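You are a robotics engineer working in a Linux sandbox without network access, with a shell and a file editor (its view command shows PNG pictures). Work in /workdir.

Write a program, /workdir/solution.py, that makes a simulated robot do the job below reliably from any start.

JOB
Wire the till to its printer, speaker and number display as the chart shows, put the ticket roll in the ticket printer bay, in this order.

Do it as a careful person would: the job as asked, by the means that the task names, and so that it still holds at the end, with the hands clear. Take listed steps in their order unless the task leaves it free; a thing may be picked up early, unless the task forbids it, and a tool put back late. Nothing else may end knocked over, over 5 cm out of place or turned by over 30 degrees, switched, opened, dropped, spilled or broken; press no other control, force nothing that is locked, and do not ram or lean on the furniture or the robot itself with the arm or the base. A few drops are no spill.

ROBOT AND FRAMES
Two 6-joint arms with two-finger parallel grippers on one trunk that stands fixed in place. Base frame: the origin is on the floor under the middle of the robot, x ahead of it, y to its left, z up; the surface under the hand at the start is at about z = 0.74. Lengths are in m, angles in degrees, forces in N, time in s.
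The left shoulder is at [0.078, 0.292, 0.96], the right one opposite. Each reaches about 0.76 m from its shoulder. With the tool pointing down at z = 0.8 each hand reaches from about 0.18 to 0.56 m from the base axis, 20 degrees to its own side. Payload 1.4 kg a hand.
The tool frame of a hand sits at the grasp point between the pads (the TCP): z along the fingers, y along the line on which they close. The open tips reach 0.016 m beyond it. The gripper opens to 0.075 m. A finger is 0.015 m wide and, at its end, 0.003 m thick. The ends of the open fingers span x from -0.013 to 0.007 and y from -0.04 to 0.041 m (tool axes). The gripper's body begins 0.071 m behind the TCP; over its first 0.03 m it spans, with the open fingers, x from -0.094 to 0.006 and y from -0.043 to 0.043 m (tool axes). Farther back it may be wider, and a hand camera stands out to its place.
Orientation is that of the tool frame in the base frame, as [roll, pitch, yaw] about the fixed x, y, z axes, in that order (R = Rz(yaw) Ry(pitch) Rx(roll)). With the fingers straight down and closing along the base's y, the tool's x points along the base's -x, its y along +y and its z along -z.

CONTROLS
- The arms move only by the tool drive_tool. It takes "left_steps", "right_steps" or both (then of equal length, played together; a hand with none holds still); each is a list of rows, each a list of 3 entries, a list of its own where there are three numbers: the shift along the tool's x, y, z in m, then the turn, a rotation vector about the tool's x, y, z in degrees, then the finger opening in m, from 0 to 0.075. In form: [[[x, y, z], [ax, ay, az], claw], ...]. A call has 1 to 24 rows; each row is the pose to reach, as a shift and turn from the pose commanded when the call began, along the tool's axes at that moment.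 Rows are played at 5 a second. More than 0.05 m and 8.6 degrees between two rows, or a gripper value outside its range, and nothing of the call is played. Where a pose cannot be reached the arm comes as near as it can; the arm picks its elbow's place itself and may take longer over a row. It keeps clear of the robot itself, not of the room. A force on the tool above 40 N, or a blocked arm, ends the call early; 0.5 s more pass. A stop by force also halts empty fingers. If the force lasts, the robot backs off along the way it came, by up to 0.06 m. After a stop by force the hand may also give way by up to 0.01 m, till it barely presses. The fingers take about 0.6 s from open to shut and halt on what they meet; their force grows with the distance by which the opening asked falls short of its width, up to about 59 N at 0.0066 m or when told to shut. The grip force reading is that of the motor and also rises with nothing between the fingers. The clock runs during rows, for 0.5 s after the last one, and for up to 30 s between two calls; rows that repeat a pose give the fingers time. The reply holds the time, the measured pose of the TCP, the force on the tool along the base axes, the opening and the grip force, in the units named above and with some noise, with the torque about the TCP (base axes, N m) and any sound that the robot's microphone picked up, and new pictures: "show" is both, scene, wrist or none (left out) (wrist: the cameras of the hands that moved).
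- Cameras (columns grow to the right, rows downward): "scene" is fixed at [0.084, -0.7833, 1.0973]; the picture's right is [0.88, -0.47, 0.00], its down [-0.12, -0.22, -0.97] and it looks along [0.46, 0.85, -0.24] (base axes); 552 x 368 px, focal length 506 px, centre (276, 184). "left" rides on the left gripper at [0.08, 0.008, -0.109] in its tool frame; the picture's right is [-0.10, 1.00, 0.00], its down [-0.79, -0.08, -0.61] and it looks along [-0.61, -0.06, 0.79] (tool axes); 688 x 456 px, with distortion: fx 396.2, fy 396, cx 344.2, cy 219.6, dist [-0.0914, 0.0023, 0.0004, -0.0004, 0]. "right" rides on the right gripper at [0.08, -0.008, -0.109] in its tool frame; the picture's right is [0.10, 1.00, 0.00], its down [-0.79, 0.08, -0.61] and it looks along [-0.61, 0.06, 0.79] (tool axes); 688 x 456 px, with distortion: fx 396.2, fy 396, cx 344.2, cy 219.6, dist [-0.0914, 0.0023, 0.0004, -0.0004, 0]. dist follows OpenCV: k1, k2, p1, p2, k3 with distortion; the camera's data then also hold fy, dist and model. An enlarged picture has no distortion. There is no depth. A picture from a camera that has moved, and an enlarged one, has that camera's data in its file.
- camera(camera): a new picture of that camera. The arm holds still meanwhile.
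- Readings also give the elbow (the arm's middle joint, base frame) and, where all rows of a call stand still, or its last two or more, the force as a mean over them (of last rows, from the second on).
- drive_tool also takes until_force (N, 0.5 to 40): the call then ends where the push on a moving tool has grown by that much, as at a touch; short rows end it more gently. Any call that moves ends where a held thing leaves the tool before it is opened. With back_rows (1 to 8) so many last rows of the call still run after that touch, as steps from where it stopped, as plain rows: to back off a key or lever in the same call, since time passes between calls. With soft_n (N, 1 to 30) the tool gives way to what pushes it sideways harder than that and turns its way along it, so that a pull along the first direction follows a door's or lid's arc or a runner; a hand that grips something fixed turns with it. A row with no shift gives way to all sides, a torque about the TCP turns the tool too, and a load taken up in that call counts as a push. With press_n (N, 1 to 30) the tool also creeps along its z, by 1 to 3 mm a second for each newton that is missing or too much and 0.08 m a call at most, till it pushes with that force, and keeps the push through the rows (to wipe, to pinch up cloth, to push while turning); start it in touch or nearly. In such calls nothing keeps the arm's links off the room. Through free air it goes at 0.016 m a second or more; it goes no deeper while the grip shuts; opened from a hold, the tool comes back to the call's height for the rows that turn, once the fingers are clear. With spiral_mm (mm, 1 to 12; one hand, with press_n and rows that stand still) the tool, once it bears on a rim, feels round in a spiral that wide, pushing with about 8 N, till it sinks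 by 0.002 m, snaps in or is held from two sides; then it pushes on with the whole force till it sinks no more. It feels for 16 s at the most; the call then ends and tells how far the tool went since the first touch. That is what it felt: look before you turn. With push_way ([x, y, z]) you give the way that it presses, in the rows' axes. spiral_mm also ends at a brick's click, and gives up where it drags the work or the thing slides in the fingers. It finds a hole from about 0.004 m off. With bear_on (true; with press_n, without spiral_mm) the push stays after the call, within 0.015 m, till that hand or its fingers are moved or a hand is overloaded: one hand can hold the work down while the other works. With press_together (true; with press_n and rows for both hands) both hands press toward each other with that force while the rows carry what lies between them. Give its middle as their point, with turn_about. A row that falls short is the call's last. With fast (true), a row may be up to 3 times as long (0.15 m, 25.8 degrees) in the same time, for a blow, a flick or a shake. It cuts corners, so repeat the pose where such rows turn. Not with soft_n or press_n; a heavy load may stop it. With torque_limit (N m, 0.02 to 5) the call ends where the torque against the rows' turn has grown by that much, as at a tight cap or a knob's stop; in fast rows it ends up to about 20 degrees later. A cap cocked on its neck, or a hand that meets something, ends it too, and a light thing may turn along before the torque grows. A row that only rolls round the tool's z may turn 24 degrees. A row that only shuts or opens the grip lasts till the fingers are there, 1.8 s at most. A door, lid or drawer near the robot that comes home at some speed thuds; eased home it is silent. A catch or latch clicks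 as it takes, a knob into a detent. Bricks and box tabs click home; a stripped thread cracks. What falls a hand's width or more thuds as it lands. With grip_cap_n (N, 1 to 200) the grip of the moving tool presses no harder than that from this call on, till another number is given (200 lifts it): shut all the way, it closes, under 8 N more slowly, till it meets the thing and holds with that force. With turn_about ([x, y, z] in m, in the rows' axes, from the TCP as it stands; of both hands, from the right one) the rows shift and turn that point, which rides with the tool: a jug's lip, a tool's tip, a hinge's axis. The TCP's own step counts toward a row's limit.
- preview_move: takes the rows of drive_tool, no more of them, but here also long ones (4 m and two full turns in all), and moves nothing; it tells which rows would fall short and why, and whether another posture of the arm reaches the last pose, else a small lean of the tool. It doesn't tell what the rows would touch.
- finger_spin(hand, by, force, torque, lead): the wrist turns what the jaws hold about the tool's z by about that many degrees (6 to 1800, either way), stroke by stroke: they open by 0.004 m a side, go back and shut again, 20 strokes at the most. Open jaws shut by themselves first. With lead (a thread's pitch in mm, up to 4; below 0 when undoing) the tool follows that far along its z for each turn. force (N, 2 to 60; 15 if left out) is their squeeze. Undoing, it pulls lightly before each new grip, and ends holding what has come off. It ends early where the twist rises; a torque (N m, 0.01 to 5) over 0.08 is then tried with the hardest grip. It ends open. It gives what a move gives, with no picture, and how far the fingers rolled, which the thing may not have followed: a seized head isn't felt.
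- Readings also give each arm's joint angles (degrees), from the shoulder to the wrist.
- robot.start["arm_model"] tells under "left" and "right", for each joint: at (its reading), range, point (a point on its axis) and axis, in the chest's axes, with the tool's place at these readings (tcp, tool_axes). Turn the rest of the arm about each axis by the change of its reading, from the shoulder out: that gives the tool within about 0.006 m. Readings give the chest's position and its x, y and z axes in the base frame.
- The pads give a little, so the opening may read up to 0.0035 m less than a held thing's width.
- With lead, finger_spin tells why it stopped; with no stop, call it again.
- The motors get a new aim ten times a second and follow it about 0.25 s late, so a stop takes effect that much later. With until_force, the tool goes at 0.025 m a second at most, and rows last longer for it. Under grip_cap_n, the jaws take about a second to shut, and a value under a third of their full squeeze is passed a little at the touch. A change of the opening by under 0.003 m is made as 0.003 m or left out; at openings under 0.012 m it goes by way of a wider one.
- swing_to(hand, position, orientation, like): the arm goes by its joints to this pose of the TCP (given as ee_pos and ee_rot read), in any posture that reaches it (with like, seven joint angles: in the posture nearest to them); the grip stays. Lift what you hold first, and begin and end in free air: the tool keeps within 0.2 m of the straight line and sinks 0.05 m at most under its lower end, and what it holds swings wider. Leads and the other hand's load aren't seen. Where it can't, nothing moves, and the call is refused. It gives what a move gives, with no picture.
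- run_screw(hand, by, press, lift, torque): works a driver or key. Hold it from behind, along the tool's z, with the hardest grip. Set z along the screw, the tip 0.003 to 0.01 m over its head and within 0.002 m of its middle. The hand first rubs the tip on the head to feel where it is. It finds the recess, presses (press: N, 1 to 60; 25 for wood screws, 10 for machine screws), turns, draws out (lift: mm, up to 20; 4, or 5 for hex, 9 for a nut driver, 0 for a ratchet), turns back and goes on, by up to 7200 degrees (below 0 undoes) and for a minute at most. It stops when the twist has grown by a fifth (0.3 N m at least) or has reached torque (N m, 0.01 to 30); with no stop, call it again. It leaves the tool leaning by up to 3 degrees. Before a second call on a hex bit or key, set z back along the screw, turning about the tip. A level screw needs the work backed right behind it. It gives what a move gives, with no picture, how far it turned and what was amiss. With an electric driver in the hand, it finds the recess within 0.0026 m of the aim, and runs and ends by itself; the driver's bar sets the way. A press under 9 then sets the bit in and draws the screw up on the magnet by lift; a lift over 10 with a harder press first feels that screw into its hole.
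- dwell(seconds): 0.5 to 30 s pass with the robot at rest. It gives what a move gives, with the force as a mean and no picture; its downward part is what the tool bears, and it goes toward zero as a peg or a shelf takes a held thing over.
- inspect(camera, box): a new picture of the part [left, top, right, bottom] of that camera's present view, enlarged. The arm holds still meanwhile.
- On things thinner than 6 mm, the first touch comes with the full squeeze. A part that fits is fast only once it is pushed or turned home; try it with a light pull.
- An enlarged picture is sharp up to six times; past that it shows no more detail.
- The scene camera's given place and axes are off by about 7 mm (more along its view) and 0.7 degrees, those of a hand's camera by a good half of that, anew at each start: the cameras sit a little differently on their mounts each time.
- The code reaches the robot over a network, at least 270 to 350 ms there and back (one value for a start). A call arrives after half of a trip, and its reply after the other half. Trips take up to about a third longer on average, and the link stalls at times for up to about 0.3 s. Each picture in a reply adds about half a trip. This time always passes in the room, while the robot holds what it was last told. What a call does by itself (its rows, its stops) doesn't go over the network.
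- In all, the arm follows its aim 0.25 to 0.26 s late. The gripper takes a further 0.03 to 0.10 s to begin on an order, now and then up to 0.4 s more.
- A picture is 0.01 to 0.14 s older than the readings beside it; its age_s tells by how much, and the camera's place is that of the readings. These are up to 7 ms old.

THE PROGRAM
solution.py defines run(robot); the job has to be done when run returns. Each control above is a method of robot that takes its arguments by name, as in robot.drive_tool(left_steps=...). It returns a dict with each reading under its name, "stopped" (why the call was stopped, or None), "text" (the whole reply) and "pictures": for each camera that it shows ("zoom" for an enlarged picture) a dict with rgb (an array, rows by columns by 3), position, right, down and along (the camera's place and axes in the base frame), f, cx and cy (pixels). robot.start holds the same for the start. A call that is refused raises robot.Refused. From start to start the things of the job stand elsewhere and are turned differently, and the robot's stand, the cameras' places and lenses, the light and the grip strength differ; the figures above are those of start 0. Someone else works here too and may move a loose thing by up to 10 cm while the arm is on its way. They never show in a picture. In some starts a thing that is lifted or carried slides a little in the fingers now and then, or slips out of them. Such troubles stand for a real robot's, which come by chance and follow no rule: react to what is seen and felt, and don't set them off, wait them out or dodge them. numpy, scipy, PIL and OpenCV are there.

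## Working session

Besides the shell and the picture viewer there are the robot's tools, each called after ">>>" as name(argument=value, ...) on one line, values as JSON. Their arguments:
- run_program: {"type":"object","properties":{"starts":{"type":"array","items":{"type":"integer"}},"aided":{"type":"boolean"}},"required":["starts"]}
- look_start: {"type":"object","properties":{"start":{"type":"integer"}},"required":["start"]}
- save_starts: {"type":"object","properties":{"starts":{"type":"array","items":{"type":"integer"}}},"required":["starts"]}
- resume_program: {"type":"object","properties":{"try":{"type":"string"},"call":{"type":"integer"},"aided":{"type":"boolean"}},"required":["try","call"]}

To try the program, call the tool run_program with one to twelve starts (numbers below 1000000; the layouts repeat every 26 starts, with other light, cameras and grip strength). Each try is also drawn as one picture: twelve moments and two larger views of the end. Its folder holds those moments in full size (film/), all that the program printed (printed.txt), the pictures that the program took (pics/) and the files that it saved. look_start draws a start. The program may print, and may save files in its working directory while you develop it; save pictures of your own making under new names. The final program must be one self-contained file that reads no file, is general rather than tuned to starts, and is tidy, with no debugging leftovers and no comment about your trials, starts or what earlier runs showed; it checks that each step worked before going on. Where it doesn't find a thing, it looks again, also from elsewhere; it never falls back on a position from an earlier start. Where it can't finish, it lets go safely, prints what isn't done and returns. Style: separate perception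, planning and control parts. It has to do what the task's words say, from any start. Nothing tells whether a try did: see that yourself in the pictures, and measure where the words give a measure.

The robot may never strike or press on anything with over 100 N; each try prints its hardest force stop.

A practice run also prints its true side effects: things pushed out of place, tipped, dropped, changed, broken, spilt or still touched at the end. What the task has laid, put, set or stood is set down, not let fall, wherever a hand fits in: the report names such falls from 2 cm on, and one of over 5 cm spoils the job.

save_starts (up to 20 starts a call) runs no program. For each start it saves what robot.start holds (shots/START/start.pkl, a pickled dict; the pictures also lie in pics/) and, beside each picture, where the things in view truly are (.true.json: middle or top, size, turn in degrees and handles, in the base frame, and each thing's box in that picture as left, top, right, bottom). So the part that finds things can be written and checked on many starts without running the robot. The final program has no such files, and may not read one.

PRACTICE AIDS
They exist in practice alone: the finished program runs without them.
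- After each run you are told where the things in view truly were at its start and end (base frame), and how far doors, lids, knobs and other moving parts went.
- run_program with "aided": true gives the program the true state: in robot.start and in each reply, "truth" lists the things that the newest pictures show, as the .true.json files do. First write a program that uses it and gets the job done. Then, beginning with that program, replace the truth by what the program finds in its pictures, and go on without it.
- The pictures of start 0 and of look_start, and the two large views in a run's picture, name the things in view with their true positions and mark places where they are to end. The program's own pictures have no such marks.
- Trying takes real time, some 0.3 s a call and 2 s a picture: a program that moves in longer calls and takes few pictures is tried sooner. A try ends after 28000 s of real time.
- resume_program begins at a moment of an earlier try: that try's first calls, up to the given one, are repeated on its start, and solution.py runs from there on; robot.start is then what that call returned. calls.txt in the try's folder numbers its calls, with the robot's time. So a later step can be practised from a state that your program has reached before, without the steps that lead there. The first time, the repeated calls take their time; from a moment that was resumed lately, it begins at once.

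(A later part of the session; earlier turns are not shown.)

View /workdir/runs/041_start1024/film.png

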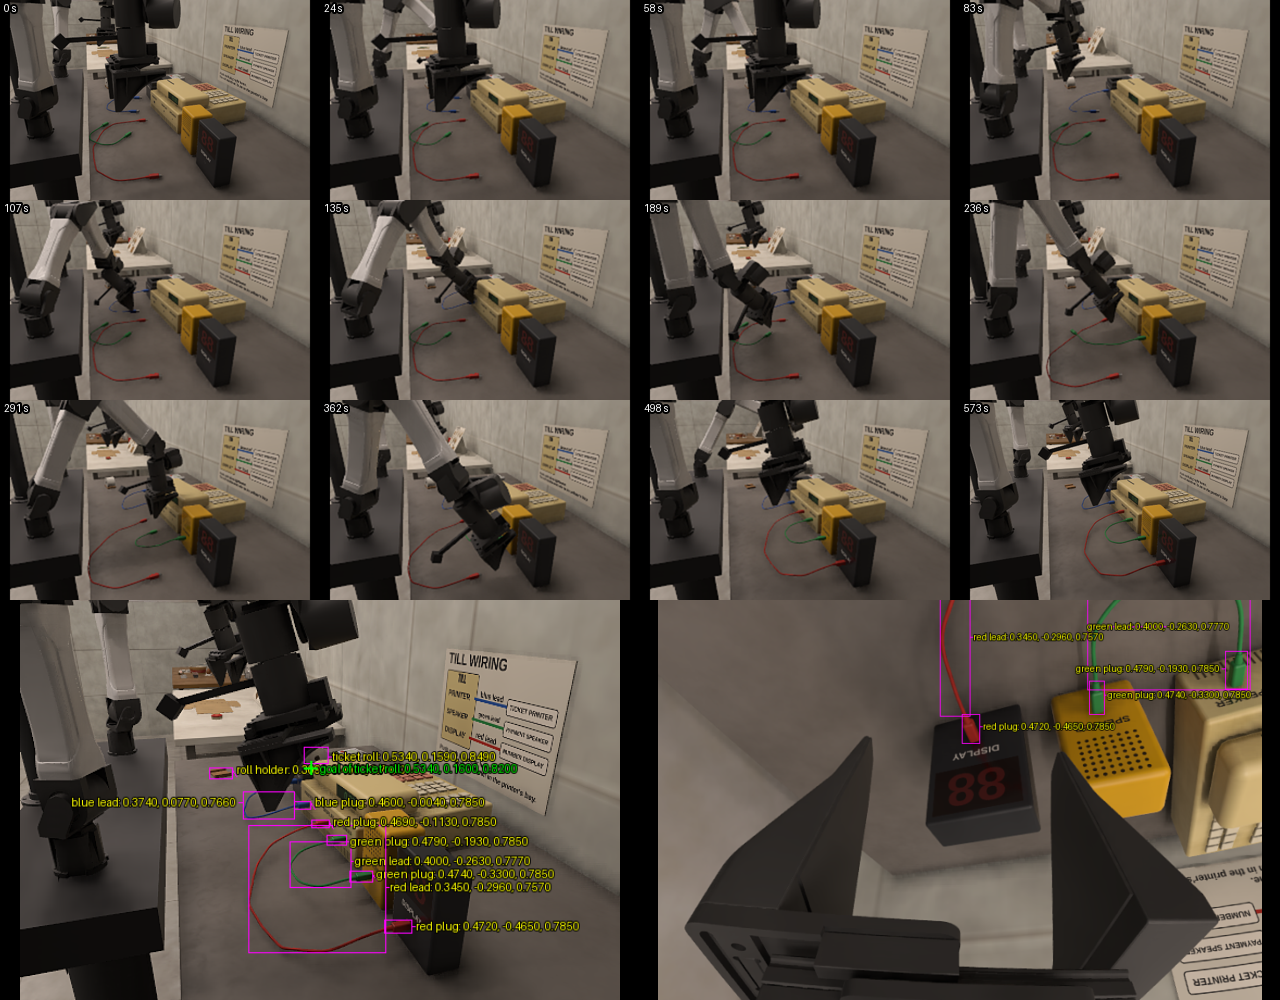

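>>> run_program(starts=[1026,1027,1028,1029,1030,1031,1032,1033,1034,1035,1036,1037], aided=false)

```text
start 1026: the program ran to its end; ended at 570 s after 373 calls; force stops 0; side effects: none; picture: runs/042_start1026/film.png
truly, at the start (base frame, m): blue lead middle [0.378, 0.068, 0.743]; blue plug middle [0.469, -0.023, 0.746], turned -93.0 degrees; blue plug middle [0.478, 0.147, 0.746], turned -93.0 degrees; green lead middle [0.319, -0.267, 0.743]; green plug middle [0.401, -0.207, 0.746], turned -94.0 degrees; green plug middle [0.392, -0.337, 0.746], turned -94.0 degrees; red lead middle [0.251, -0.271, 0.739]; red plug middle [0.358, -0.084, 0.746], turned -83.0 degrees; red plug middle [0.399, -0.427, 0.746], turned -83.0 degrees; ticket roll middle [0.411, 0.349, 0.773], turned -29.0 degrees; ticket printer bay top [0.584, 0.11, 0.82], turned -90.0 degrees; roll holder middle [0.411, 0.349, 0.745], turned -29.0 degrees; cream till middle [0.723, -0.162, 0.808], turned -92.0 degrees
truly, at the end (base frame, m): blue lead middle [0.447, 0.018, 0.767]; blue plug middle [0.554, -0.066, 0.785], turned -92.0 degrees; blue plug middle [0.524, 0.11, 0.785], turned -90.0 degrees; green lead middle [0.459, -0.313, 0.777]; green plug middle [0.548, -0.256, 0.785], turned -92.0 degrees; green plug middle [0.524, -0.38, 0.785], turned -90.0 degrees; red lead middle [0.408, -0.343, 0.757]; red plug middle [0.548, -0.176, 0.785], turned -92.0 degrees; red plug middle [0.522, -0.515, 0.785], turned -90.0 degrees; ticket roll middle [0.589, 0.11, 0.849], turned -90.0 degrees; ticket printer bay top [0.584, 0.11, 0.82], turned -90.0 degrees; roll holder middle [0.411, 0.349, 0.745], turned -29.0 degrees
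Plugged the blue lead into the till.
Plugged the blue lead into the printer.
Plugged the green lead into the speaker.
Plugged the green lead into the till.
Plugged the red lead into the display.
Plugged the red lead into the till.
The job is done.

start 1027: the program ran to its end; ended at 576 s after 385 calls; force stops 0; side effects: none; picture: runs/042_start1027/film.png
truly, at the start (base frame, m): blue lead middle [0.299, 0.053, 0.743]; blue plug middle [0.366, -0.056, 0.746], turned -107.0 degrees; blue plug middle [0.415, 0.107, 0.746], turned -107.0 degrees; green lead middle [0.332, -0.249, 0.743]; green plug middle [0.416, -0.192, 0.746], turned -96.0 degrees; green plug middle [0.403, -0.321, 0.746], turned -96.0 degrees; red lead middle [0.292, -0.321, 0.742]; red plug middle [0.412, -0.143, 0.746], turned -87.0 degrees; red plug middle [0.43, -0.487, 0.746], turned -87.0 degrees; ticket roll middle [0.276, 0.21, 0.773], turned -27.0 degrees; ticket printer bay top [0.534, 0.16, 0.82], turned -90.0 degrees; roll holder middle [0.276, 0.209, 0.745], turned -27.0 degrees; cream till middle [0.628, -0.097, 0.808], turned -87.0 degrees
truly, at the end (base frame, m): blue lead middle [0.371, 0.074, 0.767]; blue plug middle [0.451, -0.016, 0.785], turned -87.0 degrees; blue plug middle [0.474, 0.16, 0.785], turned -90.0 degrees; green lead middle [0.39, -0.271, 0.777]; green plug middle [0.462, -0.206, 0.785], turned -87.0 degrees; green plug middle [0.474, -0.33, 0.785], turned -90.0 degrees; red lead middle [0.336, -0.299, 0.757]; red plug middle [0.455, -0.126, 0.785], turned -87.0 degrees; red plug middle [0.472, -0.465, 0.785], turned -90.0 degrees; ticket roll middle [0.534, 0.157, 0.849], turned -91.0 degrees; ticket printer bay top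 [0.534, 0.16, 0.82], turned -90.0 degrees; roll holder middle [0.275, 0.21, 0.745], turned -27.0 degrees
Plugged the blue lead into the printer.
Plugged the blue lead into the till.
Plugged the green lead into the till.
Plugged the green lead into the speaker.
Plugged the red lead into the till.
Plugged the red lead into the display.
The job is done.

start 1028: the program ran to its end; ended at 725 s after 524 calls; force stops 0; side effects: none; picture: runs/042_start1028/film.png
truly, at the start (base frame, m): blue lead middle [0.287, 0.283, 0.743]; blue plug middle [0.371, 0.186, 0.746], turned -97.0 degrees; blue plug middle [0.392, 0.355, 0.746], turned -97.0 degrees; green lead middle [0.298, -0.127, 0.743]; green plug middle [0.323, -0.029, 0.746], turned -54.0 degrees; green plug middle [0.399, -0.135, 0.746], turned -54.0 degrees; red lead middle [0.228, -0.098, 0.742]; red plug middle [0.373, 0.061, 0.746], turned -96.0 degrees; red plug middle [0.339, -0.283, 0.746], turned -96.0 degrees; ticket roll middle [0.468, 0.429, 0.773], turned 59.0 degrees; ticket printer bay top [0.534, 0.31, 0.82], turned -90.0 degrees; roll holder middle [0.469, 0.428, 0.745], turned 59.0 degrees; cream till middle [0.642, 0.065, 0.808], turned -87.0 degrees
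truly, at the end (base frame, m): blue lead middle [0.376, 0.227, 0.767]; blue plug middle [0.464, 0.146, 0.785], turned -87.0 degrees; blue plug middle [0.474, 0.31, 0.785], turned -90.0 degrees; green lead middle [0.398, -0.113, 0.777]; green plug middle [0.475, -0.044, 0.785], turned -87.0 degrees; green plug middle [0.474, -0.18, 0.785], turned -90.0 degrees; red lead middle [0.345, -0.144, 0.757]; red plug middle [0.469, 0.036, 0.785], turned -87.0 degrees; red plug middle [0.472, -0.315, 0.785], turned -90.0 degrees; ticket roll middle [0.714, 0.413, 0.769], turned 93.0 degrees; ticket printer bay top [0.534, 0.31, 0.82], turned -90.0 degrees; roll holder middle [0.469, 0.426, 0.745], turned 59.0 degrees
Plugged the blue lead into the till.
Plugged the blue lead into the printer.
Plugged the green lead into the speaker.
Plugged the green lead into the till.
Plugged the red lead into the display.
Plugged the red lead into the till.
Trying again, as the left arm did not get there: stopped in row 6 (left hand): the held thing left the tool; the commanded pose is now the measured one.
Trying again, as the roll is not to be seen.
Trying again, as the left hand cannot take the roll.
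Trying again, as the roll is not to be seen.
Trying again, as the roll is not to be seen.
Not done: putting the roll in the bay.

start 1029: the program ran to its end; ended at 561 s after 390 calls; force stops 0; side effects: none; picture: runs/042_start1029/film.png
truly, at the start (base frame, m): blue lead middle [0.273, 0.316, 0.743]; blue plug middle [0.327, 0.2, 0.746], turned -114.0 degrees; blue plug middle [0.395, 0.356, 0.746], turned -114.0 degrees; green lead middle [0.347, 0.084, 0.743]; green plug middle [0.409, 0.165, 0.746], turned -77.0 degrees; green plug middle [0.438, 0.038, 0.746], turned -77.0 degrees; red lead middle [0.286, -0.071, 0.743]; red plug middle [0.398, 0.113, 0.746], turned -84.0 degrees; red plug middle [0.43, -0.231, 0.746], turned -85.0 degrees; ticket roll middle [0.379, 0.65, 0.773], turned -125.0 degrees; ticket printer bay top [0.534, 0.41, 0.82], turned -90.0 degrees
truly, at the end (base frame, m): blue lead middle [0.403, 0.326, 0.766]; blue plug middle [0.517, 0.247, 0.785], turned -98.0 degrees; blue plug middle [0.473, 0.41, 0.785], turned -90.0 degrees; green lead middle [0.408, -0.001, 0.777]; green plug middle [0.491, 0.058, 0.785], turned -98.0 degrees; green plug middle [0.474, -0.08, 0.785], turned -91.0 degrees; red lead middle [0.364, -0.03, 0.756]; red plug middle [0.5, 0.138, 0.785], turned -98.0 degrees; red plug middle [0.472, -0.215, 0.785], turned -90.0 degrees; ticket roll middle [0.534, 0.411, 0.849], turned -89.0 degrees; ticket printer bay top [0.534, 0.41, 0.82], turned -90.0 degrees; roll holder middle [0.379, 0.651, 0.745], turned -125.0 degrees
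Plugged the blue lead into the printer.
Plugged the blue lead into the till.
Plugged the green lead into the speaker.
Plugged the green lead into the till.
Plugged the red lead into the till.
Plugged the red lead into the display.
The job is done.

start 1030: the program ran to its end; ended at 546 s after 373 calls; force stops 0; side effects: none; picture: runs/042_start1030/film.png
truly, at the start (base frame, m): blue lead middle [0.301, -0.029, 0.743]; blue plug middle [0.425, -0.056, 0.746], turned -60.0 degrees; blue plug middle [0.342, 0.092, 0.746], turned -61.0 degrees; green lead middle [0.266, -0.305, 0.743]; green plug middle [0.286, -0.206, 0.746], turned -51.0 degrees; green plug middle [0.368, -0.307, 0.746], turned -51.0 degrees; red lead middle [0.247, -0.235, 0.743]; red plug middle [0.417, -0.104, 0.747], turned -108.0 degrees; red plug middle [0.322, -0.437, 0.746], turned -106.0 degrees; ticket roll middle [0.437, 0.333, 0.773], turned 90.0 degrees; ticket printer bay top [0.534, 0.16, 0.82], turned -90.0 degrees; roll holder middle [0.437, 0.333, 0.745], turned 90.0 degrees
truly, at the end (base frame, m): blue lead middle [0.388, 0.073, 0.766]; blue plug middle [0.488, -0.012, 0.785], turned -93.0 degrees; blue plug middle [0.474, 0.16, 0.785], turned -90.0 degrees; green lead middle [0.399, -0.264, 0.777]; green plug middle [0.478, -0.201, 0.785], turned -93.0 degrees; green plug middle [0.474, -0.33, 0.785], turned -90.0 degrees; red lead middle [0.351, -0.291, 0.757]; red plug middle [0.48, -0.121, 0.785], turned -93.0 degrees; red plug middle [0.472, -0.465, 0.785], turned -90.0 degrees; ticket roll middle [0.535, 0.16, 0.849], turned 90.0 degrees; ticket printer bay top [0.534, 0.16, 0.82], turned -90.0 degrees; roll holder middle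 [0.437, 0.333, 0.745], turned 90.0 degrees
Plugged the blue lead into the printer.
Plugged the blue lead into the till.
Plugged the green lead into the speaker.
Plugged the green lead into the till.
Plugged the red lead into the display.
Plugged the red lead into the till.
The job is done.

start 1031: the program ran to its end; ended at 520 s after 383 calls; force stops 0; side effects: none; picture: runs/042_start1031/film.png
truly, at the start (base frame, m): blue lead middle [0.329, 0.113, 0.743]; blue plug middle [0.402, 0.008, 0.746], turned -103.0 degrees; blue plug middle [0.441, 0.174, 0.746], turned -103.0 degrees; green lead middle [0.338, -0.308, 0.743]; green plug middle [0.423, -0.253, 0.746], turned -97.0 degrees; green plug middle [0.406, -0.382, 0.746], turned -97.0 degrees; red lead middle [0.232, -0.304, 0.742]; red plug middle [0.302, -0.101, 0.746], turned -72.0 degrees; red plug middle [0.407, -0.43, 0.746], turned -72.0 degrees; ticket roll middle [0.398, 0.278, 0.773], turned -106.0 degrees; ticket printer bay top [0.534, 0.16, 0.82], turned -90.0 degrees; roll holder middle [0.397, 0.278, 0.745], turned -106.0 degrees; cream till middle [0.655, -0.123, 0.808], turned -97.0 degrees
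truly, at the end (base frame, m): blue lead middle [0.391, 0.074, 0.766]; blue plug middle [0.495, -0.012, 0.785], turned -97.0 degrees; blue plug middle [0.474, 0.16, 0.785], turned -90.0 degrees; green lead middle [0.397, -0.263, 0.777]; green plug middle [0.472, -0.201, 0.785], turned -97.0 degrees; green plug middle [0.474, -0.33, 0.785], turned -90.0 degrees; red lead middle [0.351, -0.289, 0.757]; red plug middle [0.48, -0.121, 0.785], turned -97.0 degrees; red plug middle [0.472, -0.465, 0.785], turned -90.0 degrees; ticket roll middle [0.534, 0.161, 0.849], turned -90.0 degrees; ticket printer bay top [0.534, 0.16, 0.82], turned -90.0 degrees; roll holder middle [0.398, 0.278, 0.745], turned -106.0 degrees
Plugged the blue lead into the till.
Plugged the blue lead into the printer.
Plugged the green lead into the till.
Plugged the green lead into the speaker.
Plugged the red lead into the display.
Plugged the red lead into the till.
The job is done.

start 1032: the program ran to its end; ended at 498 s after 341 calls; force stops 0; side effects: none; picture: runs/042_start1032/film.png
truly, at the start (base frame, m): blue lead middle [0.324, 0.074, 0.743]; blue plug middle [0.418, -0.013, 0.746], turned -91.0 degrees; blue plug middle [0.422, 0.157, 0.746], turned -91.0 degrees; green lead middle [0.297, -0.176, 0.743]; green plug middle [0.366, -0.102, 0.746], turned -82.0 degrees; green plug middle [0.383, -0.231, 0.746], turned -82.0 degrees; red lead middle [0.304, -0.236, 0.742]; red plug middle [0.42, -0.055, 0.746], turned -86.0 degrees; red plug middle [0.444, -0.399, 0.746], turned -86.0 degrees; ticket roll middle [0.533, 0.474, 0.773], turned 26.0 degrees; roll holder middle [0.533, 0.473, 0.745], turned 26.0 degrees; cream till middle [0.689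, -0.045, 0.808], turned -90.0 degrees
truly, at the end (base frame, m): blue lead middle [0.426, 0.129, 0.767]; blue plug middle [0.516, 0.045, 0.785], turned -90.0 degrees; blue plug middle [0.523, 0.21, 0.785], turned -90.0 degrees; green lead middle [0.444, -0.214, 0.777]; green plug middle [0.517, -0.145, 0.785], turned -90.0 degrees; green plug middle [0.524, -0.28, 0.785], turned -90.0 degrees; red lead middle [0.393, -0.243, 0.757]; red plug middle [0.514, -0.065, 0.785], turned -90.0 degrees; red plug middle [0.522, -0.415, 0.785], turned -90.0 degrees; ticket roll middle [0.585, 0.211, 0.849], turned 90.0 degrees; ticket printer bay top [0.584, 0.21, 0.82], turned -90.0 degrees; roll holder middle [0.534, 0.473, 0.745], turned 26.0 degrees
Plugged the blue lead into the printer.
Plugged the blue lead into the till.
Plugged the green lead into the speaker.
Plugged the green lead into the till.
Plugged the red lead into the display.
Plugged the red lead into the till.
The job is done.

start 1033: the program ran to its end; ended at 499 s after 345 calls; force stops 0; side effects: none; picture: runs/042_start1033/film.png
truly, at the start (base frame, m): blue lead middle [0.36, 0.221, 0.743]; blue plug middle [0.397, 0.099, 0.746], turned -122.0 degrees; blue plug middle [0.486, 0.243, 0.746], turned -122.0 degrees; green lead middle [0.314, -0.049, 0.743]; green plug middle [0.396, 0.01, 0.746], turned -94.0 degrees; green plug middle [0.386, -0.12, 0.746], turned -94.0 degrees; red lead middle [0.256, -0.131, 0.74]; red plug middle [0.378, 0.046, 0.746], turned -88.0 degrees; red plug middle [0.391, -0.299, 0.746], turned -88.0 degrees; ticket roll middle [0.38, 0.4, 0.773], turned 80.0 degrees; ticket printer bay top [0.584, 0.31, 0.82], turned -90.0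 degrees; roll holder middle [0.381, 0.4, 0.745], turned 80.0 degrees
truly, at the end (base frame, m): blue lead middle [0.425, 0.221, 0.767]; blue plug middle [0.51, 0.13, 0.785], turned -87.0 degrees; blue plug middle [0.524, 0.31, 0.785], turned -90.0 degrees; green lead middle [0.443, -0.122, 0.777]; green plug middle [0.52, -0.06, 0.785], turned -87.0 degrees; green plug middle [0.524, -0.18, 0.785], turned -90.0 degrees; red lead middle [0.389, -0.153, 0.757]; red plug middle [0.514, 0.02, 0.785], turned -87.0 degrees; red plug middle [0.522, -0.315, 0.785], turned -90.0 degrees; ticket roll middle [0.585, 0.31, 0.849], turned 90.0 degrees; ticket printer bay top [0.584, 0.31, 0.82], turned -90.0 degrees; roll holder middle [0.381, 0.4, 0.745], turned 80.0 degrees
Plugged the blue lead into the printer.
Plugged the blue lead into the till.
Plugged the green lead into the speaker.
Plugged the green lead into the till.
Plugged the red lead into the display.
Plugged the red lead into the till.
The job is done.

start 1034: the program ran to its end; ended at 642 s after 434 calls; force stops 0; side effects: none; picture: runs/042_start1034/film.png
truly, at the start (base frame, m): blue lead middle [0.277, 0.095, 0.743]; blue plug middle [0.402, 0.038, 0.746], turned -68.0 degrees; blue plug middle [0.339, 0.196, 0.746], turned -68.0 degrees; green lead middle [0.243, -0.035, 0.744]; green plug middle [0.327, 0.021, 0.746], turned -96.0 degrees; green plug middle [0.313, -0.108, 0.746], turned -96.0 degrees; red lead middle [0.293, -0.226, 0.742]; red plug middle [0.41, -0.045, 0.746], turned -86.0 degrees; red plug middle [0.433, -0.39, 0.746], turned -86.0 degrees; ticket roll middle [0.534, 0.416, 0.773], turned 134.0 degrees; ticket printer bay top [0.534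, 0.26, 0.82], turned -90.0 degrees; roll holder middle [0.534, 0.416, 0.745], turned 134.0 degrees
truly, at the end (base frame, m): blue lead middle [0.403, 0.188, 0.766]; blue plug middle [0.518, 0.097, 0.785], turned -98.0 degrees; blue plug middle [0.473, 0.26, 0.785], turned -90.0 degrees; green lead middle [0.408, -0.156, 0.776]; green plug middle [0.491, -0.091, 0.785], turned -98.0 degrees; green plug middle [0.473, -0.23, 0.785], turned -90.0 degrees; red lead middle [0.365, -0.178, 0.757]; red plug middle [0.5, -0.011, 0.785], turned -99.0 degrees; red plug middle [0.472, -0.365, 0.785], turned -90.0 degrees; ticket roll middle [0.535, 0.261, 0.849], turned 90.0 degrees; ticket printer bay top [0.534, 0.26, 0.82], turned -90.0 degrees; roll holder middle [0.534, 0.417, 0.745], turned 135.0 degrees
Plugged the blue lead into the printer.
Plugged the blue lead into the till.
Plugged the green lead into the speaker.
Plugged the green lead into the till.
Plugged the red lead into the till.
Plugged the red lead into the display.
The job is done.

start 1035: the program ran to its end; ended at 492 s after 348 calls; force stops 0; side effects: none; picture: runs/042_start1035/film.png
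truly, at the start (base frame, m): blue lead middle [0.279, 0.023, 0.743]; blue plug middle [0.395, -0.032, 0.746], turned -74.0 degrees; blue plug middle [0.348, 0.131, 0.746], turned -74.0 degrees; green lead middle [0.291, -0.22, 0.743]; green plug middle [0.362, -0.146, 0.746], turned -81.0 degrees; green plug middle [0.372, -0.268, 0.746], turned -75.0 degrees; red lead middle [0.285, -0.239, 0.742]; red plug middle [0.433, -0.08, 0.746], turned -87.0 degrees; red plug middle [0.4, -0.422, 0.746], turned -98.0 degrees; ticket roll middle [0.501, 0.326, 0.773], turned 2.0 degrees; ticket printer bay top [0.534, 0.16, 0.82], turned -90.0 degrees; cream till middle [0.651, -0.106, 0.808], turned -93.0 degrees; roll holder middle [0.501, 0.325, 0.745], turned 2.0 degrees
truly, at the end (base frame, m): blue lead middle [0.385, 0.076, 0.767]; blue plug middle [0.483, -0.008, 0.785], turned -93.0 degrees; blue plug middle [0.474, 0.16, 0.785], turned -90.0 degrees; green lead middle [0.398, -0.262, 0.777]; green plug middle [0.475, -0.198, 0.785], turned -92.0 degrees; green plug middle [0.474, -0.33, 0.785], turned -90.0 degrees; red lead middle [0.349, -0.29, 0.757]; red plug middle [0.476, -0.118, 0.785], turned -92.0 degrees; red plug middle [0.472, -0.465, 0.785], turned -90.0 degrees; ticket roll middle [0.536, 0.16, 0.849], turned -90.0 degrees; ticket printer bay top [0.534, 0.16, 0.82], turned -90.0 degrees; roll holder middle [0.5, 0.325, 0.745], turned 2.0 degrees
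Plugged the blue lead into the till.
Plugged the blue lead into the printer.
Plugged the green lead into the speaker.
Plugged the green lead into the till.
Plugged the red lead into the display.
Plugged the red lead into the till.
The job is done.

start 1036: the program ran to its end; ended at 269 s after 199 calls; force stops 0; side effects: none; picture: runs/042_start1036/film.png
truly, at the start (base frame, m): blue lead middle [0.449, -0.008, 0.743]; blue plug middle [0.507, -0.122, 0.746], turned -111.0 degrees; blue plug middle [0.569, 0.036, 0.746], turned -112.0 degrees; green lead middle [0.329, -0.13, 0.743]; green plug middle [0.424, -0.097, 0.746], turned -110.0 degrees; green plug middle [0.379, -0.218, 0.746], turned -110.0 degrees; red lead middle [0.303, -0.283, 0.743]; red plug middle [0.482, -0.167, 0.746], turned -117.0 degrees; ticket roll middle [0.666, 0.086, 0.773], turned 0.0 degrees; ticket printer bay top [0.703, -0.052, 0.82], turned -135.0 degrees; cream till middle [0.612, -0.343, 0.808], turned -138.0 degrees
truly, at the end (base frame, m): blue lead middle [0.544, -0.019, 0.766]; blue plug middle [0.565, -0.154, 0.785], turned -138.0 degrees; blue plug middle [0.66, -0.009, 0.785], turned -135.0 degrees; green lead middle [0.329, -0.13, 0.743]; green plug middle [0.424, -0.097, 0.746], turned -110.0 degrees; green plug middle [0.379, -0.218, 0.746], turned -110.0 degrees; red lead middle [0.303, -0.283, 0.743]; red plug middle [0.482, -0.167, 0.746], turned -117.0 degrees; red plug middle [0.384, -0.468, 0.746], turned -89.0 degrees; ticket roll middle [0.666, 0.086, 0.773], turned 0.0 degrees; ticket printer bay top [0.703, -0.052, 0.82], turned -135.0 degrees; cream till middle [0.612, -0.343, 0.808], turned -138.0 degrees
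Plugged the blue lead into the printer.
Plugged the blue lead into the till.
Trying again, as the left hand cannot reach the socket of the speaker.
Trying again, as the right hand cannot reach the socket of the speaker.
Trying again, as the right hand cannot reach the socket of the speaker.
Trying again, as the right hand cannot reach the socket of the speaker.
Not done: wiring the till to the speaker, wiring the till to the display, putting the roll in the bay.

start 1037: the program ran to its end; ended at 551 s after 368 calls; force stops 0; side effects: none; picture: runs/042_start1037/film.png
truly, at the start (base frame, m): blue lead middle [0.364, 0.031, 0.743]; blue plug middle [0.401, -0.091, 0.746], turned -121.0 degrees; blue plug middle [0.49, 0.054, 0.746], turned -122.0 degrees; green lead middle [0.323, -0.259, 0.743]; green plug middle [0.414, -0.207, 0.746], turned -102.0 degrees; green plug middle [0.386, -0.334, 0.746], turned -102.0 degrees; red lead middle [0.284, -0.4, 0.742]; red plug middle [0.341, -0.193, 0.746], turned -69.0 degrees; red plug middle [0.467, -0.514, 0.746], turned -69.0 degrees; ticket roll middle [0.362, 0.329, 0.773], turned -65.0 degrees; ticket printer bay top [0.584, 0.11, 0.82], turned -90.0 degrees; roll holder middle [0.362, 0.328, 0.745], turned -65.0 degrees
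truly, at the end (base frame, m): blue lead middle [0.437, 0.022, 0.767]; blue plug middle [0.535, -0.065, 0.785], turned -93.0 degrees; blue plug middle [0.524, 0.11, 0.785], turned -90.0 degrees; green lead middle [0.447, -0.321, 0.777]; green plug middle [0.526, -0.254, 0.785], turned -93.0 degrees; green plug middle [0.524, -0.38, 0.785], turned -90.0 degrees; red lead middle [0.399, -0.344, 0.757]; red plug middle [0.528, -0.174, 0.785], turned -93.0 degrees; red plug middle [0.522, -0.515, 0.785], turned -90.0 degrees; ticket roll middle [0.584, 0.109, 0.849], turned -89.0 degrees; ticket printer bay top [0.584, 0.11, 0.82], turned -90.0 degrees; roll holder middle [0.362, 0.329, 0.745], turned -65.0 degrees
Plugged the blue lead into the printer.
Plugged the blue lead into the till.
Plugged the green lead into the speaker.
Plugged the green lead into the till.
Plugged the red lead into the display.
Plugged the red lead into the till.
The job is done.
```

View /workdir/runs/042_start1028/film.png

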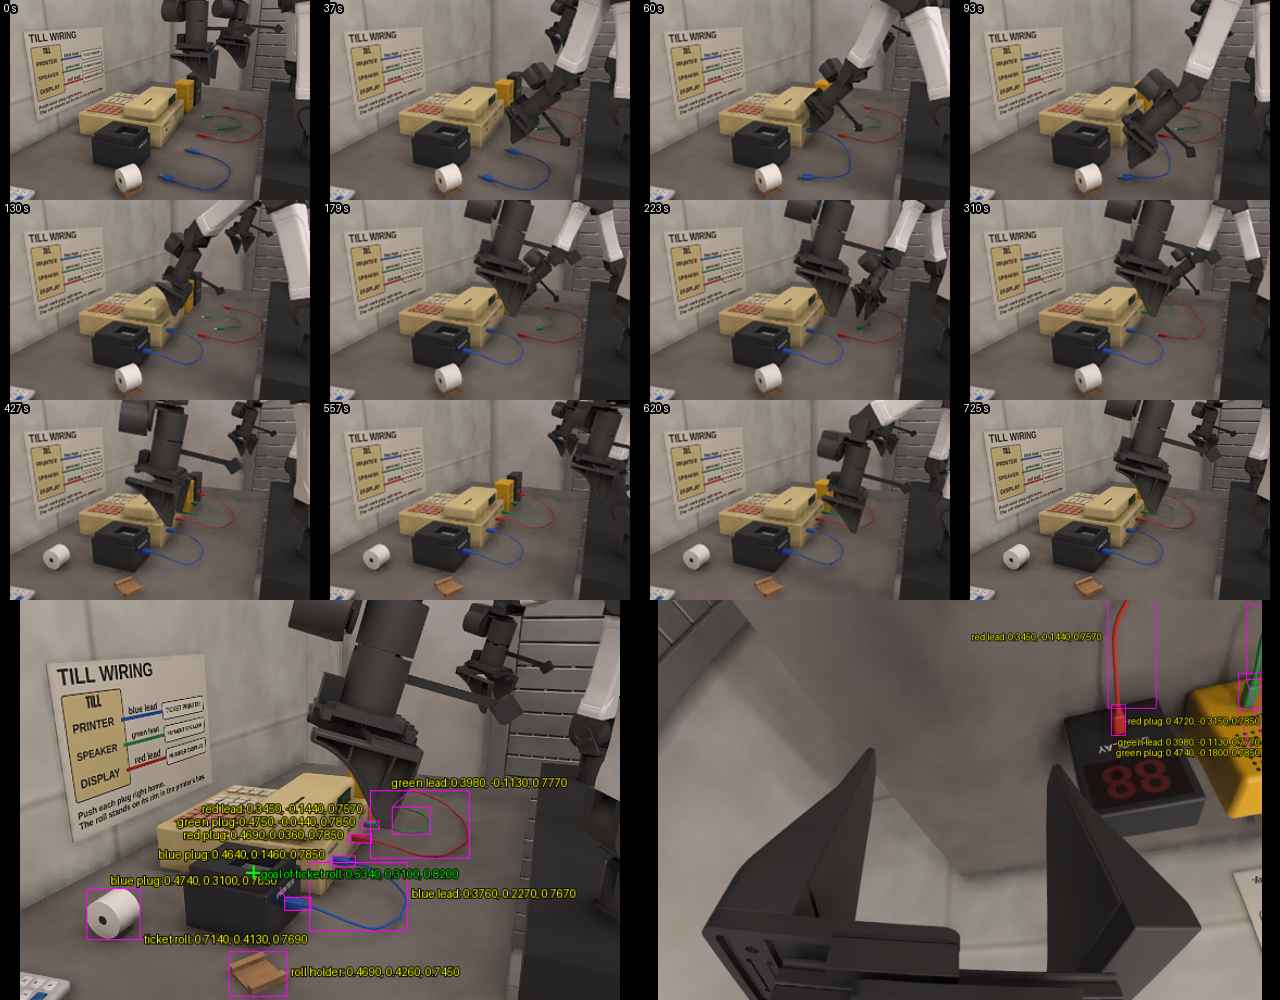

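```bash
cd /workdir && cat src/86_loading.py src/55_roll.py; grep -n "left the tool" runs/042_start1028/calls.txt | cut -c1-300; ls runs/042_start1028 runs/042_start1028/pics | tail -30
```

```text
# ======================================================================================
# Control: loading the roll
# ======================================================================================

class Loading:
    """One hand's work on the ticket roll."""

    def __init__(self, arm):
        self.arm, self.planner, self.bearings = arm, arm.planner, arm.bearings
        self.held = None

    def holding(self):
        span = ROLL_WIDTH if abs(self.held[1, 1]) > 0.7 else 2 * ROLL_RADIUS
        return self.arm.opening == 0 and -5 * MM < self.arm.reading("width") - span < 2 * MM

    def see(self, picture, roll):
        spread = ROLL_SPREAD if on_its_rim(roll) else FALLEN_SPREAD
        return roll_near(picture, self.bearings, self.arm.reading("width"), [roll], spread)

    def free_grip(self, roll, grips):
        """The first of the grips that the hand has a way to, or None."""
        return next((g for g in grips if self.arm.way_to(nudged(roll @ g, BACK_OFF), then=[roll @ g])), None)

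    def pick(self, roll, grip):
        """Closes in on the roll by sight, grips it and lifts it so high that it clears its holder even if it slides."""
        arm = self.arm
        arm.go(nudged(roll @ grip, BACK_OFF))
        for look, share in enumerate((0.4, 0.0, 0.0)):
            seen = self.see(arm.look(), roll)
            if seen is not None:
                roll = levelled(seen) if on_its_rim(roll) else frame(roll[:3, :3], seen[:3, 3])
            elif look == 0:
                raise Trouble("the roll is not before the fingers")
            if apart(arm.pose, roll @ grip) < 2.5 * MM:
                break
            arm.follow([nudged(roll @ grip, share * BACK_OFF)], 0.02)
        self.held = inverse(grip)
        self.held[::2, 3] = carry(inverse(arm.pose), roll[:3, 3])[::2]
        arm.set_fingers(0.0)
        if not self.holding():
            raise Trouble("the fingers did not close on the roll")
        self.planner.bench.roll, arm.cargo = None, carry(self.held, ROLL_RIMS)
        lifts = [shifted(arm.pose, height * UP) for height in (0.06, 0.045, 0.03)]
        arm.follow([next(filter(self.planner.reaches, lifts), lifts[-1])], 0.01)

    def release(self):
        self.arm.set_fingers(OPEN)
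        self.held, self.arm.cargo = None, np.zeros((0, 3))
        if self.arm.pose[2, 3] < TABLE_Z + 0.19:
            self.arm.follow([shifted(nudged(self.arm.pose, 0.6 * BACK_OFF), 0.015 * UP)], 0.015)

    def spots_for(self, grip):
        """Poses in which the hand can stand the roll with this grip, and then take it by its sides."""
        return (spot for spot in self.planner.roll_spots()
                if self.planner.can_take_roll(spot @ grip) and self.planner.roll_grips(spot, side_grip))

    def stand_aside(self):
        """Stands the held roll on the table."""
        arm = self.arm
        for spot in self.spots_for(inverse(self.held)):
            pose = spot @ inverse(self.held)
            if arm.way_to(shifted(pose, HOVER * UP), then=[pose]):
                arm.go(shifted(pose, HOVER * UP), 0.025)
                arm.ease_down(shifted(pose, -2 * MM * UP))
                self.release()
                self.planner.bench.roll = spot
                return
        raise Trouble("there is no place to stand the roll")

    def restand(self, roll):
        """Stands a roll whose sides the hand cannot take in a better place."""
        spins = np.arange(0, 360, 30) * DEG if abs(roll[2, 1]) > 0.9 else [0]
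        for pose in (nudged(roll, (0, 0, 0, 0, spin, 0)) for spin in spins):
            grips = self.planner.roll_grips(pose, girth_grip)
            grip = self.free_grip(pose, (grip for grip in grips if next(self.spots_for(grip), None) is not None))
            if grip is not None:
                self.pick(pose, grip)
                return self.stand_aside()
        raise Trouble(f"the {self.arm.hand} hand cannot take the roll")

    def sight(self):
        """Looks at the roll in the fingers, and at what shows of the printer's labels past it."""
        arm = self.arm
        picture = arm.look()
        if not self.holding():
            raise Trouble("the roll has left the fingers")
        self.bearings.read_bay(picture)
        middle = held_roll(picture, self.bearings, arm.reading("width"), self.held[:3, 3])
        if middle is not None:
            self.held[:3, 3] = middle
            arm.cargo = carry(self.held, ROLL_RIMS)

    def hand_at(self, tilt, place):
        """The hand's pose with the roll at this place in the frame of its seat."""
        return self.bearings.seat() @ frame(tool_axes(0, tilt), place) @ frame(None, -self.held[:3, 3])

    def place(self):
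        """Where the roll is in the frame of its seat."""
        return carry(inverse(self.bearings.seat()) @ self.arm.pose, self.held[:3, 3])

    def line_up(self, tilt, side):
        """Holds the roll just over the bay, so far to the left of its middle."""
        for _ in range(3):
            self.arm.follow([self.hand_at(tilt, (0, side, OVER_BAY))], 0.015)
            self.sight()
            if np.linalg.norm(self.place()[:2] - (0, side)) < 1.5 * MM:
                return

    def bring_over(self):
        """Carries the roll to the bay from beside the printer, clear of its lead. Gives the hand's tilt there."""
        for side, tilt in itertools.product((0.09, 0.0), self.planner.loading_tilts()):
            beside, *onward = (self.hand_at(tilt, (0, *at)) for at in ((side, OVER_BAY), (0, OVER_BAY), (0, 0)))
            corners = self.arm.way_to(beside, then=onward)
            if corners:
                self.arm.follow(corners, 0.018)
                self.sight()
                self.arm.follow([self.hand_at(tilt, (0, side, OVER_BAY))], 0.015)
                return tilt
        raise Trouble(f"the {self.arm.hand} hand cannot reach the bay")

    def lower(self, tilt):
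        """Sets the roll down in the bay, trying to either side if it meets a wall."""
        arm, inside = self.arm, BAY_DEPTH - 0.012
        for side in np.array([0, 0, 3.5, -3.5, 7, -7]) * MM:
            self.line_up(tilt, side)
            arm.follow([self.hand_at(tilt, (0, side, inside))], 0.006)
            if self.place()[2] < inside + 4.5 * MM:
                arm.follow([self.hand_at(tilt, (0, side, -2 * MM))], 0.005)
                if self.place()[2] < 5 * MM:
                    self.planner.bench.roll = self.bearings.seat()
                    return self.release()
        raise Trouble("the roll does not go down into the bay")

    def load(self, roll):
        """Puts the roll in the bay, or else where it can be taken better."""
        self.arm.set_fingers(OPEN)
        grip = self.free_grip(roll, self.planner.roll_grips(roll, side_grip))
        if grip is None:
            return self.restand(roll)
        self.pick(roll, grip)
        self.lower(self.bring_over())

    def let_go(self):
        """After trouble: stands the roll on the table if it is still held, and lifts the hand."""
        if self.held is not None and self.holding():
            self.arm.follow([shifted(self.arm.pose, UP * max(OVER_BAY - self.place()[2], 0))], 0.015)
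            self.stand_aside()
        else:
            self.release()


# ======================================================================================
# Perception: the ticket roll
# ======================================================================================

STANDING_Z = TABLE_Z + ROLL_RADIUS + 3 * MM
# How far the roll may be from the pose in which it is sought: three shifts and three turns.
ROLL_SPREAD = np.array([0.02, 0.02, 3 * MM, 2 * DEG, 0.01 * DEG, 25 * DEG])
FALLEN_SPREAD = np.array([0.01, 0.01, 0.01, 10 * DEG, 0.01 * DEG, 10 * DEG])
HELD_ROLL_SPREAD = np.array([6 * MM, 0.5 * MM, 6 * MM, 0.3 * DEG, 0.01 * DEG, 0.3 * DEG])


def whiteness(picture, bearings):
    """Each pixel's weakest colour, as a multiple of that of the table."""
    rgb = cv2.GaussianBlur(picture.rgb, (0, 0), 0.7) + 1
    pixels = np.mgrid[0:picture.size[0]:16, 0:picture.size[1] // 3:8].reshape(2, -1).T
    points = picture.on_level(pixels, TABLE_Z)
    bare = (box_distance(carry(inverse(bearings.device("printer")), points), TABLE_TOP) < 0) \
        & ~bearings.hides(picture.pose[:3, 3], points)
    columns, rows = (pixels[bare] if bare.sum() > 40 else pixels).T
    return (rgb / np.median(rgb[rows, columns], axis=0)).min(axis=2)


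def roll_outline(picture, pose):
    """Points and normals along the roll's edges: its outline, and the rim and core of the side that shows."""
    eye = carry(inverse(pose), picture.pose[:3, 3])
    points, normals = hull_outline(ROLL_RIMS, eye, 0.0, 2 * MM)
    if abs(eye[1]) - ROLL_WIDTH / 2 < 0.2 * np.linalg.norm(eye):
        return points, normals
    side = np.array([0, np.sign(eye[1]), 0])
    ring = np.insert(disc_outline(0, 0, 2, 72), 1, 0, axis=1)
    rim, core = ring[ring @ unit(eye * (1, 0, 1)) > 0.35], ring[::4]
    on_side = np.vstack([rim * ROLL_RADIUS, core * ROLL_CORE]) + side * ROLL_WIDTH / 2
    along = np.cross(np.vstack([rim, core]), side)
    across = unit(np.cross(along, on_side - eye))
    across *= -np.sign(np.sum(across * np.vstack([rim, core]), axis=1))[:, None]
    return np.vstack([points, on_side]), np.vstack([normals, across])


def place_roll(picture, white, pose):
    """Shifts the roll on its level to where its edges best meet the picture's. Gives that pose and a score."""
    points, normals = roll_outline(picture, pose)
    shifts = np.array(list(itertools.product(*[np.arange(-24, 25, 3) * MM] * 2, [0])))
    inner, outer = (picture.sample(white, picture.pixels(carry(pose, points + normals * step) + shifts[:, None]))
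                    for step in (-2 * MM, 2 * MM))
    scores = np.clip((inner - outer) / 0.25, -0.5, 1).mean(axis=1)
    return shifted(pose, shifts[scores.argmax()]), scores.max()


def bright_edges(picture, white, pixels, ways, reach):
    offsets, clear, inner, _ = seek_edges(picture, white, pixels, ways, reach, 0.1)
    return offsets, clear & (inner > 0.6)


def any_edges(picture, white, pixels, ways, reach):
    """Edges with the brighter side on either hand, as in the hand's shadow the roll can be the darker."""
    (down, falls, high, low), (up, rises, top, bottom) = (
        seek_edges(picture, sign * np.log(white), pixels, ways, reach, 0.09) for sign in (1, -1))
    falls &= ~rises | (high - low > 0.5 * (top - bottom))
    return np.where(falls, down, up), falls | rises


def roll_frame(middle, heading, lean=0.0):
    """The frame of a roll whose axis leans so far from the level."""
    return frame(turn(UP * heading) @ turn([lean, 0, 0]), middle)


def on_its_rim(roll):
    return abs(roll[2, 1]) < np.sin(10 * DEG)


def upright(roll):
    """The same roll, its frame spun so that z is uppermost, and levelled if it stands on its rim."""
    lean = 0.0 if on_its_rim(roll) else np.arcsin(np.clip(roll[2, 1], -1, 1))
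    return roll_frame(roll[:3, 3], np.arctan2(-roll[0, 1], roll[1, 1]), lean)


def white_lumps(picture, white, level):
    """The middles of the white patches that, at this height, would be about as large as the roll."""
    mask = ndimage.binary_fill_holes(white > 1.25)
    inside = cv2.distanceTransform(np.pad(mask, 1).astype(np.uint8), cv2.DIST_L2, 5)[1:-1, 1:-1]
    labels, count = ndimage.label((inside > 8) & (inside > 0.85 * ndimage.maximum_filter(inside, 31)))
    for row, column in ndimage.center_of_mass(inside, labels, np.arange(1, count + 1)):
        middle = picture.on_level((column, row), level)
        depth = (middle - picture.pose[:3, 3]) @ picture.pose[:3, 2]
        if 0.012 < inside[int(row), int(column)] * depth / picture.focal[0] < 0.04 and depth < 0.65:
            yield middle


def likely_rolls(picture, white, poses, count):
    places = sorted((place_roll(picture, white, pose) for pose in poses), key=lambda place: -place[1])
    return [pose for pose, score in places[:count] if score > 0.3]


def lumps_on_table(picture, white, bearings):
    """The middles of what might be the roll on the table."""
    to_printer, eye = inverse(bearings.device("printer")), picture.pose[:3, 3]
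    return [middle for middle in white_lumps(picture, white, STANDING_Z)
            if box_distance(carry(to_printer, middle), TABLE_TOP) < 0.05 and not bearings.hides(eye, middle)]


def roll_on_table(picture, bearings):
    """The pose of the roll where it stands on its rim, on the table or its holder, or lies on its side; or None."""
    def fit(pose, spread):
        return fit_outline(picture, partial(roll_outline, picture), partial(bright_edges, picture, white), pose,
                           spread, np.geomspace(4 * MM, 1.2 * MM, 5))

    white, fits = whiteness(picture, bearings), []
    for middle in lumps_on_table(picture, white, bearings):
        standing = [roll_frame(middle, heading) for heading in np.arange(0, 180, 12) * DEG]
        lying = [roll_frame(middle - 0.008 * UP, 0, np.pi / 2)]
        fits += [fit(pose, ROLL_SPREAD) for pose in likely_rolls(picture, white, standing, 3)]
        fits += [fit(pose, FALLEN_SPREAD) for pose in likely_rolls(picture, white, lying, 1)]
    fits = [(pose, share) for pose, share in fits if share > 0.66 and abs(pose[2, 3] - STANDING_Z) < 0.035]
    return upright(max(fits, key=lambda fit: fit[1])[0]) if fits else None


def roll_near(picture, bearings, opening, guesses, spread):
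    """The roll's pose if it is seen close to one of these, else None. It may be partly hidden."""
    eye, to_tool = picture.pose[:3, 3], inverse(bearings.tool())

    def outline(placed):
        points, normals = roll_outline(picture, placed)
        spots = carry(placed, points)
        free = (picture.holds(picture.pixels(spots), margin=4) & ~bearings.hides(eye, spots)
                & past_fingers(carry(to_tool, spots), carry(to_tool, eye), opening, 0.0))
        return (points[free], normals[free]) if free.sum() > 30 else (points, normals)

    edges = partial(any_edges, picture, whiteness(picture, bearings))
    fits = [fit_outline(picture, outline, edges, guess, spread, np.geomspace(reach, 1.2 * MM, 5))
            for guess in guesses for reach in (8 * MM, 4 * MM)]
    pose, share = max(fits, key=lambda fit: fit[1], default=(None, 0))
    return pose if share > 0.62 else None


def held_roll(picture, bearings, opening, middle):
    """The middle of the roll in the fingers, in the tool frame, sought round the last known one; or None."""
    tool = bearings.tool()
    for slides in ([(0, 0, 0)], itertools.product((-9, 0, 9), [0], (-6, 3, 12, 21))):
        guesses = [tool @ frame(None, middle + np.multiply(slide, MM)) for slide in slides]
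        roll = roll_near(picture, bearings, opening, guesses, HELD_ROLL_SPREAD)
        if roll is not None:
            return carry(inverse(tool), roll[:3, 3]) * (1, 0, 1)
    return None


def roll_on_printer(picture, bearings):
    """The pose of the roll where it has come to rest in the bay or on the printer, however it lies; or None."""
    white, seat, guesses = whiteness(picture, bearings), bearings.seat(), []
    for middle in white_lumps(picture, white, seat[2, 3] + 0.012):
        if np.linalg.norm(middle - seat[:3, 3]) < 0.07:
            turns = itertools.product(np.arange(0, 360, 20) * DEG, np.array([0, 25, 50, 80]) * DEG)
            guesses += [seat, *likely_rolls(picture, white, [roll_frame(middle, *each) for each in turns], 5)]
    roll = roll_near(picture, bearings, OPEN, guesses, FALLEN_SPREAD)
    return None if roll is None else upright(roll)


def is_seated(roll, bearings):
    """Whether a roll in this pose stands on its rim in the bay."""
    seat = bearings.seat()
    return apart(roll, seat) < 0.012 and abs(roll[:3, 1] @ seat[:3, 1]) > np.cos(13 * DEG)
531_left.json
531_left.png
534_left.json
534_left.png
537_left.json
537_left.png
540_left.json
540_left.png
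543_left.json
543_left.png
546_left.json
546_left.png
549_left.json
549_left.png
552_left.json
552_left.png
556_left.json
556_left.png
559_left.json
559_left.png
562_left.json
562_left.png
565_left.json
565_left.png
568_left.json
568_left.png
571_left.json
571_left.png
574_left.json
574_left.png
```

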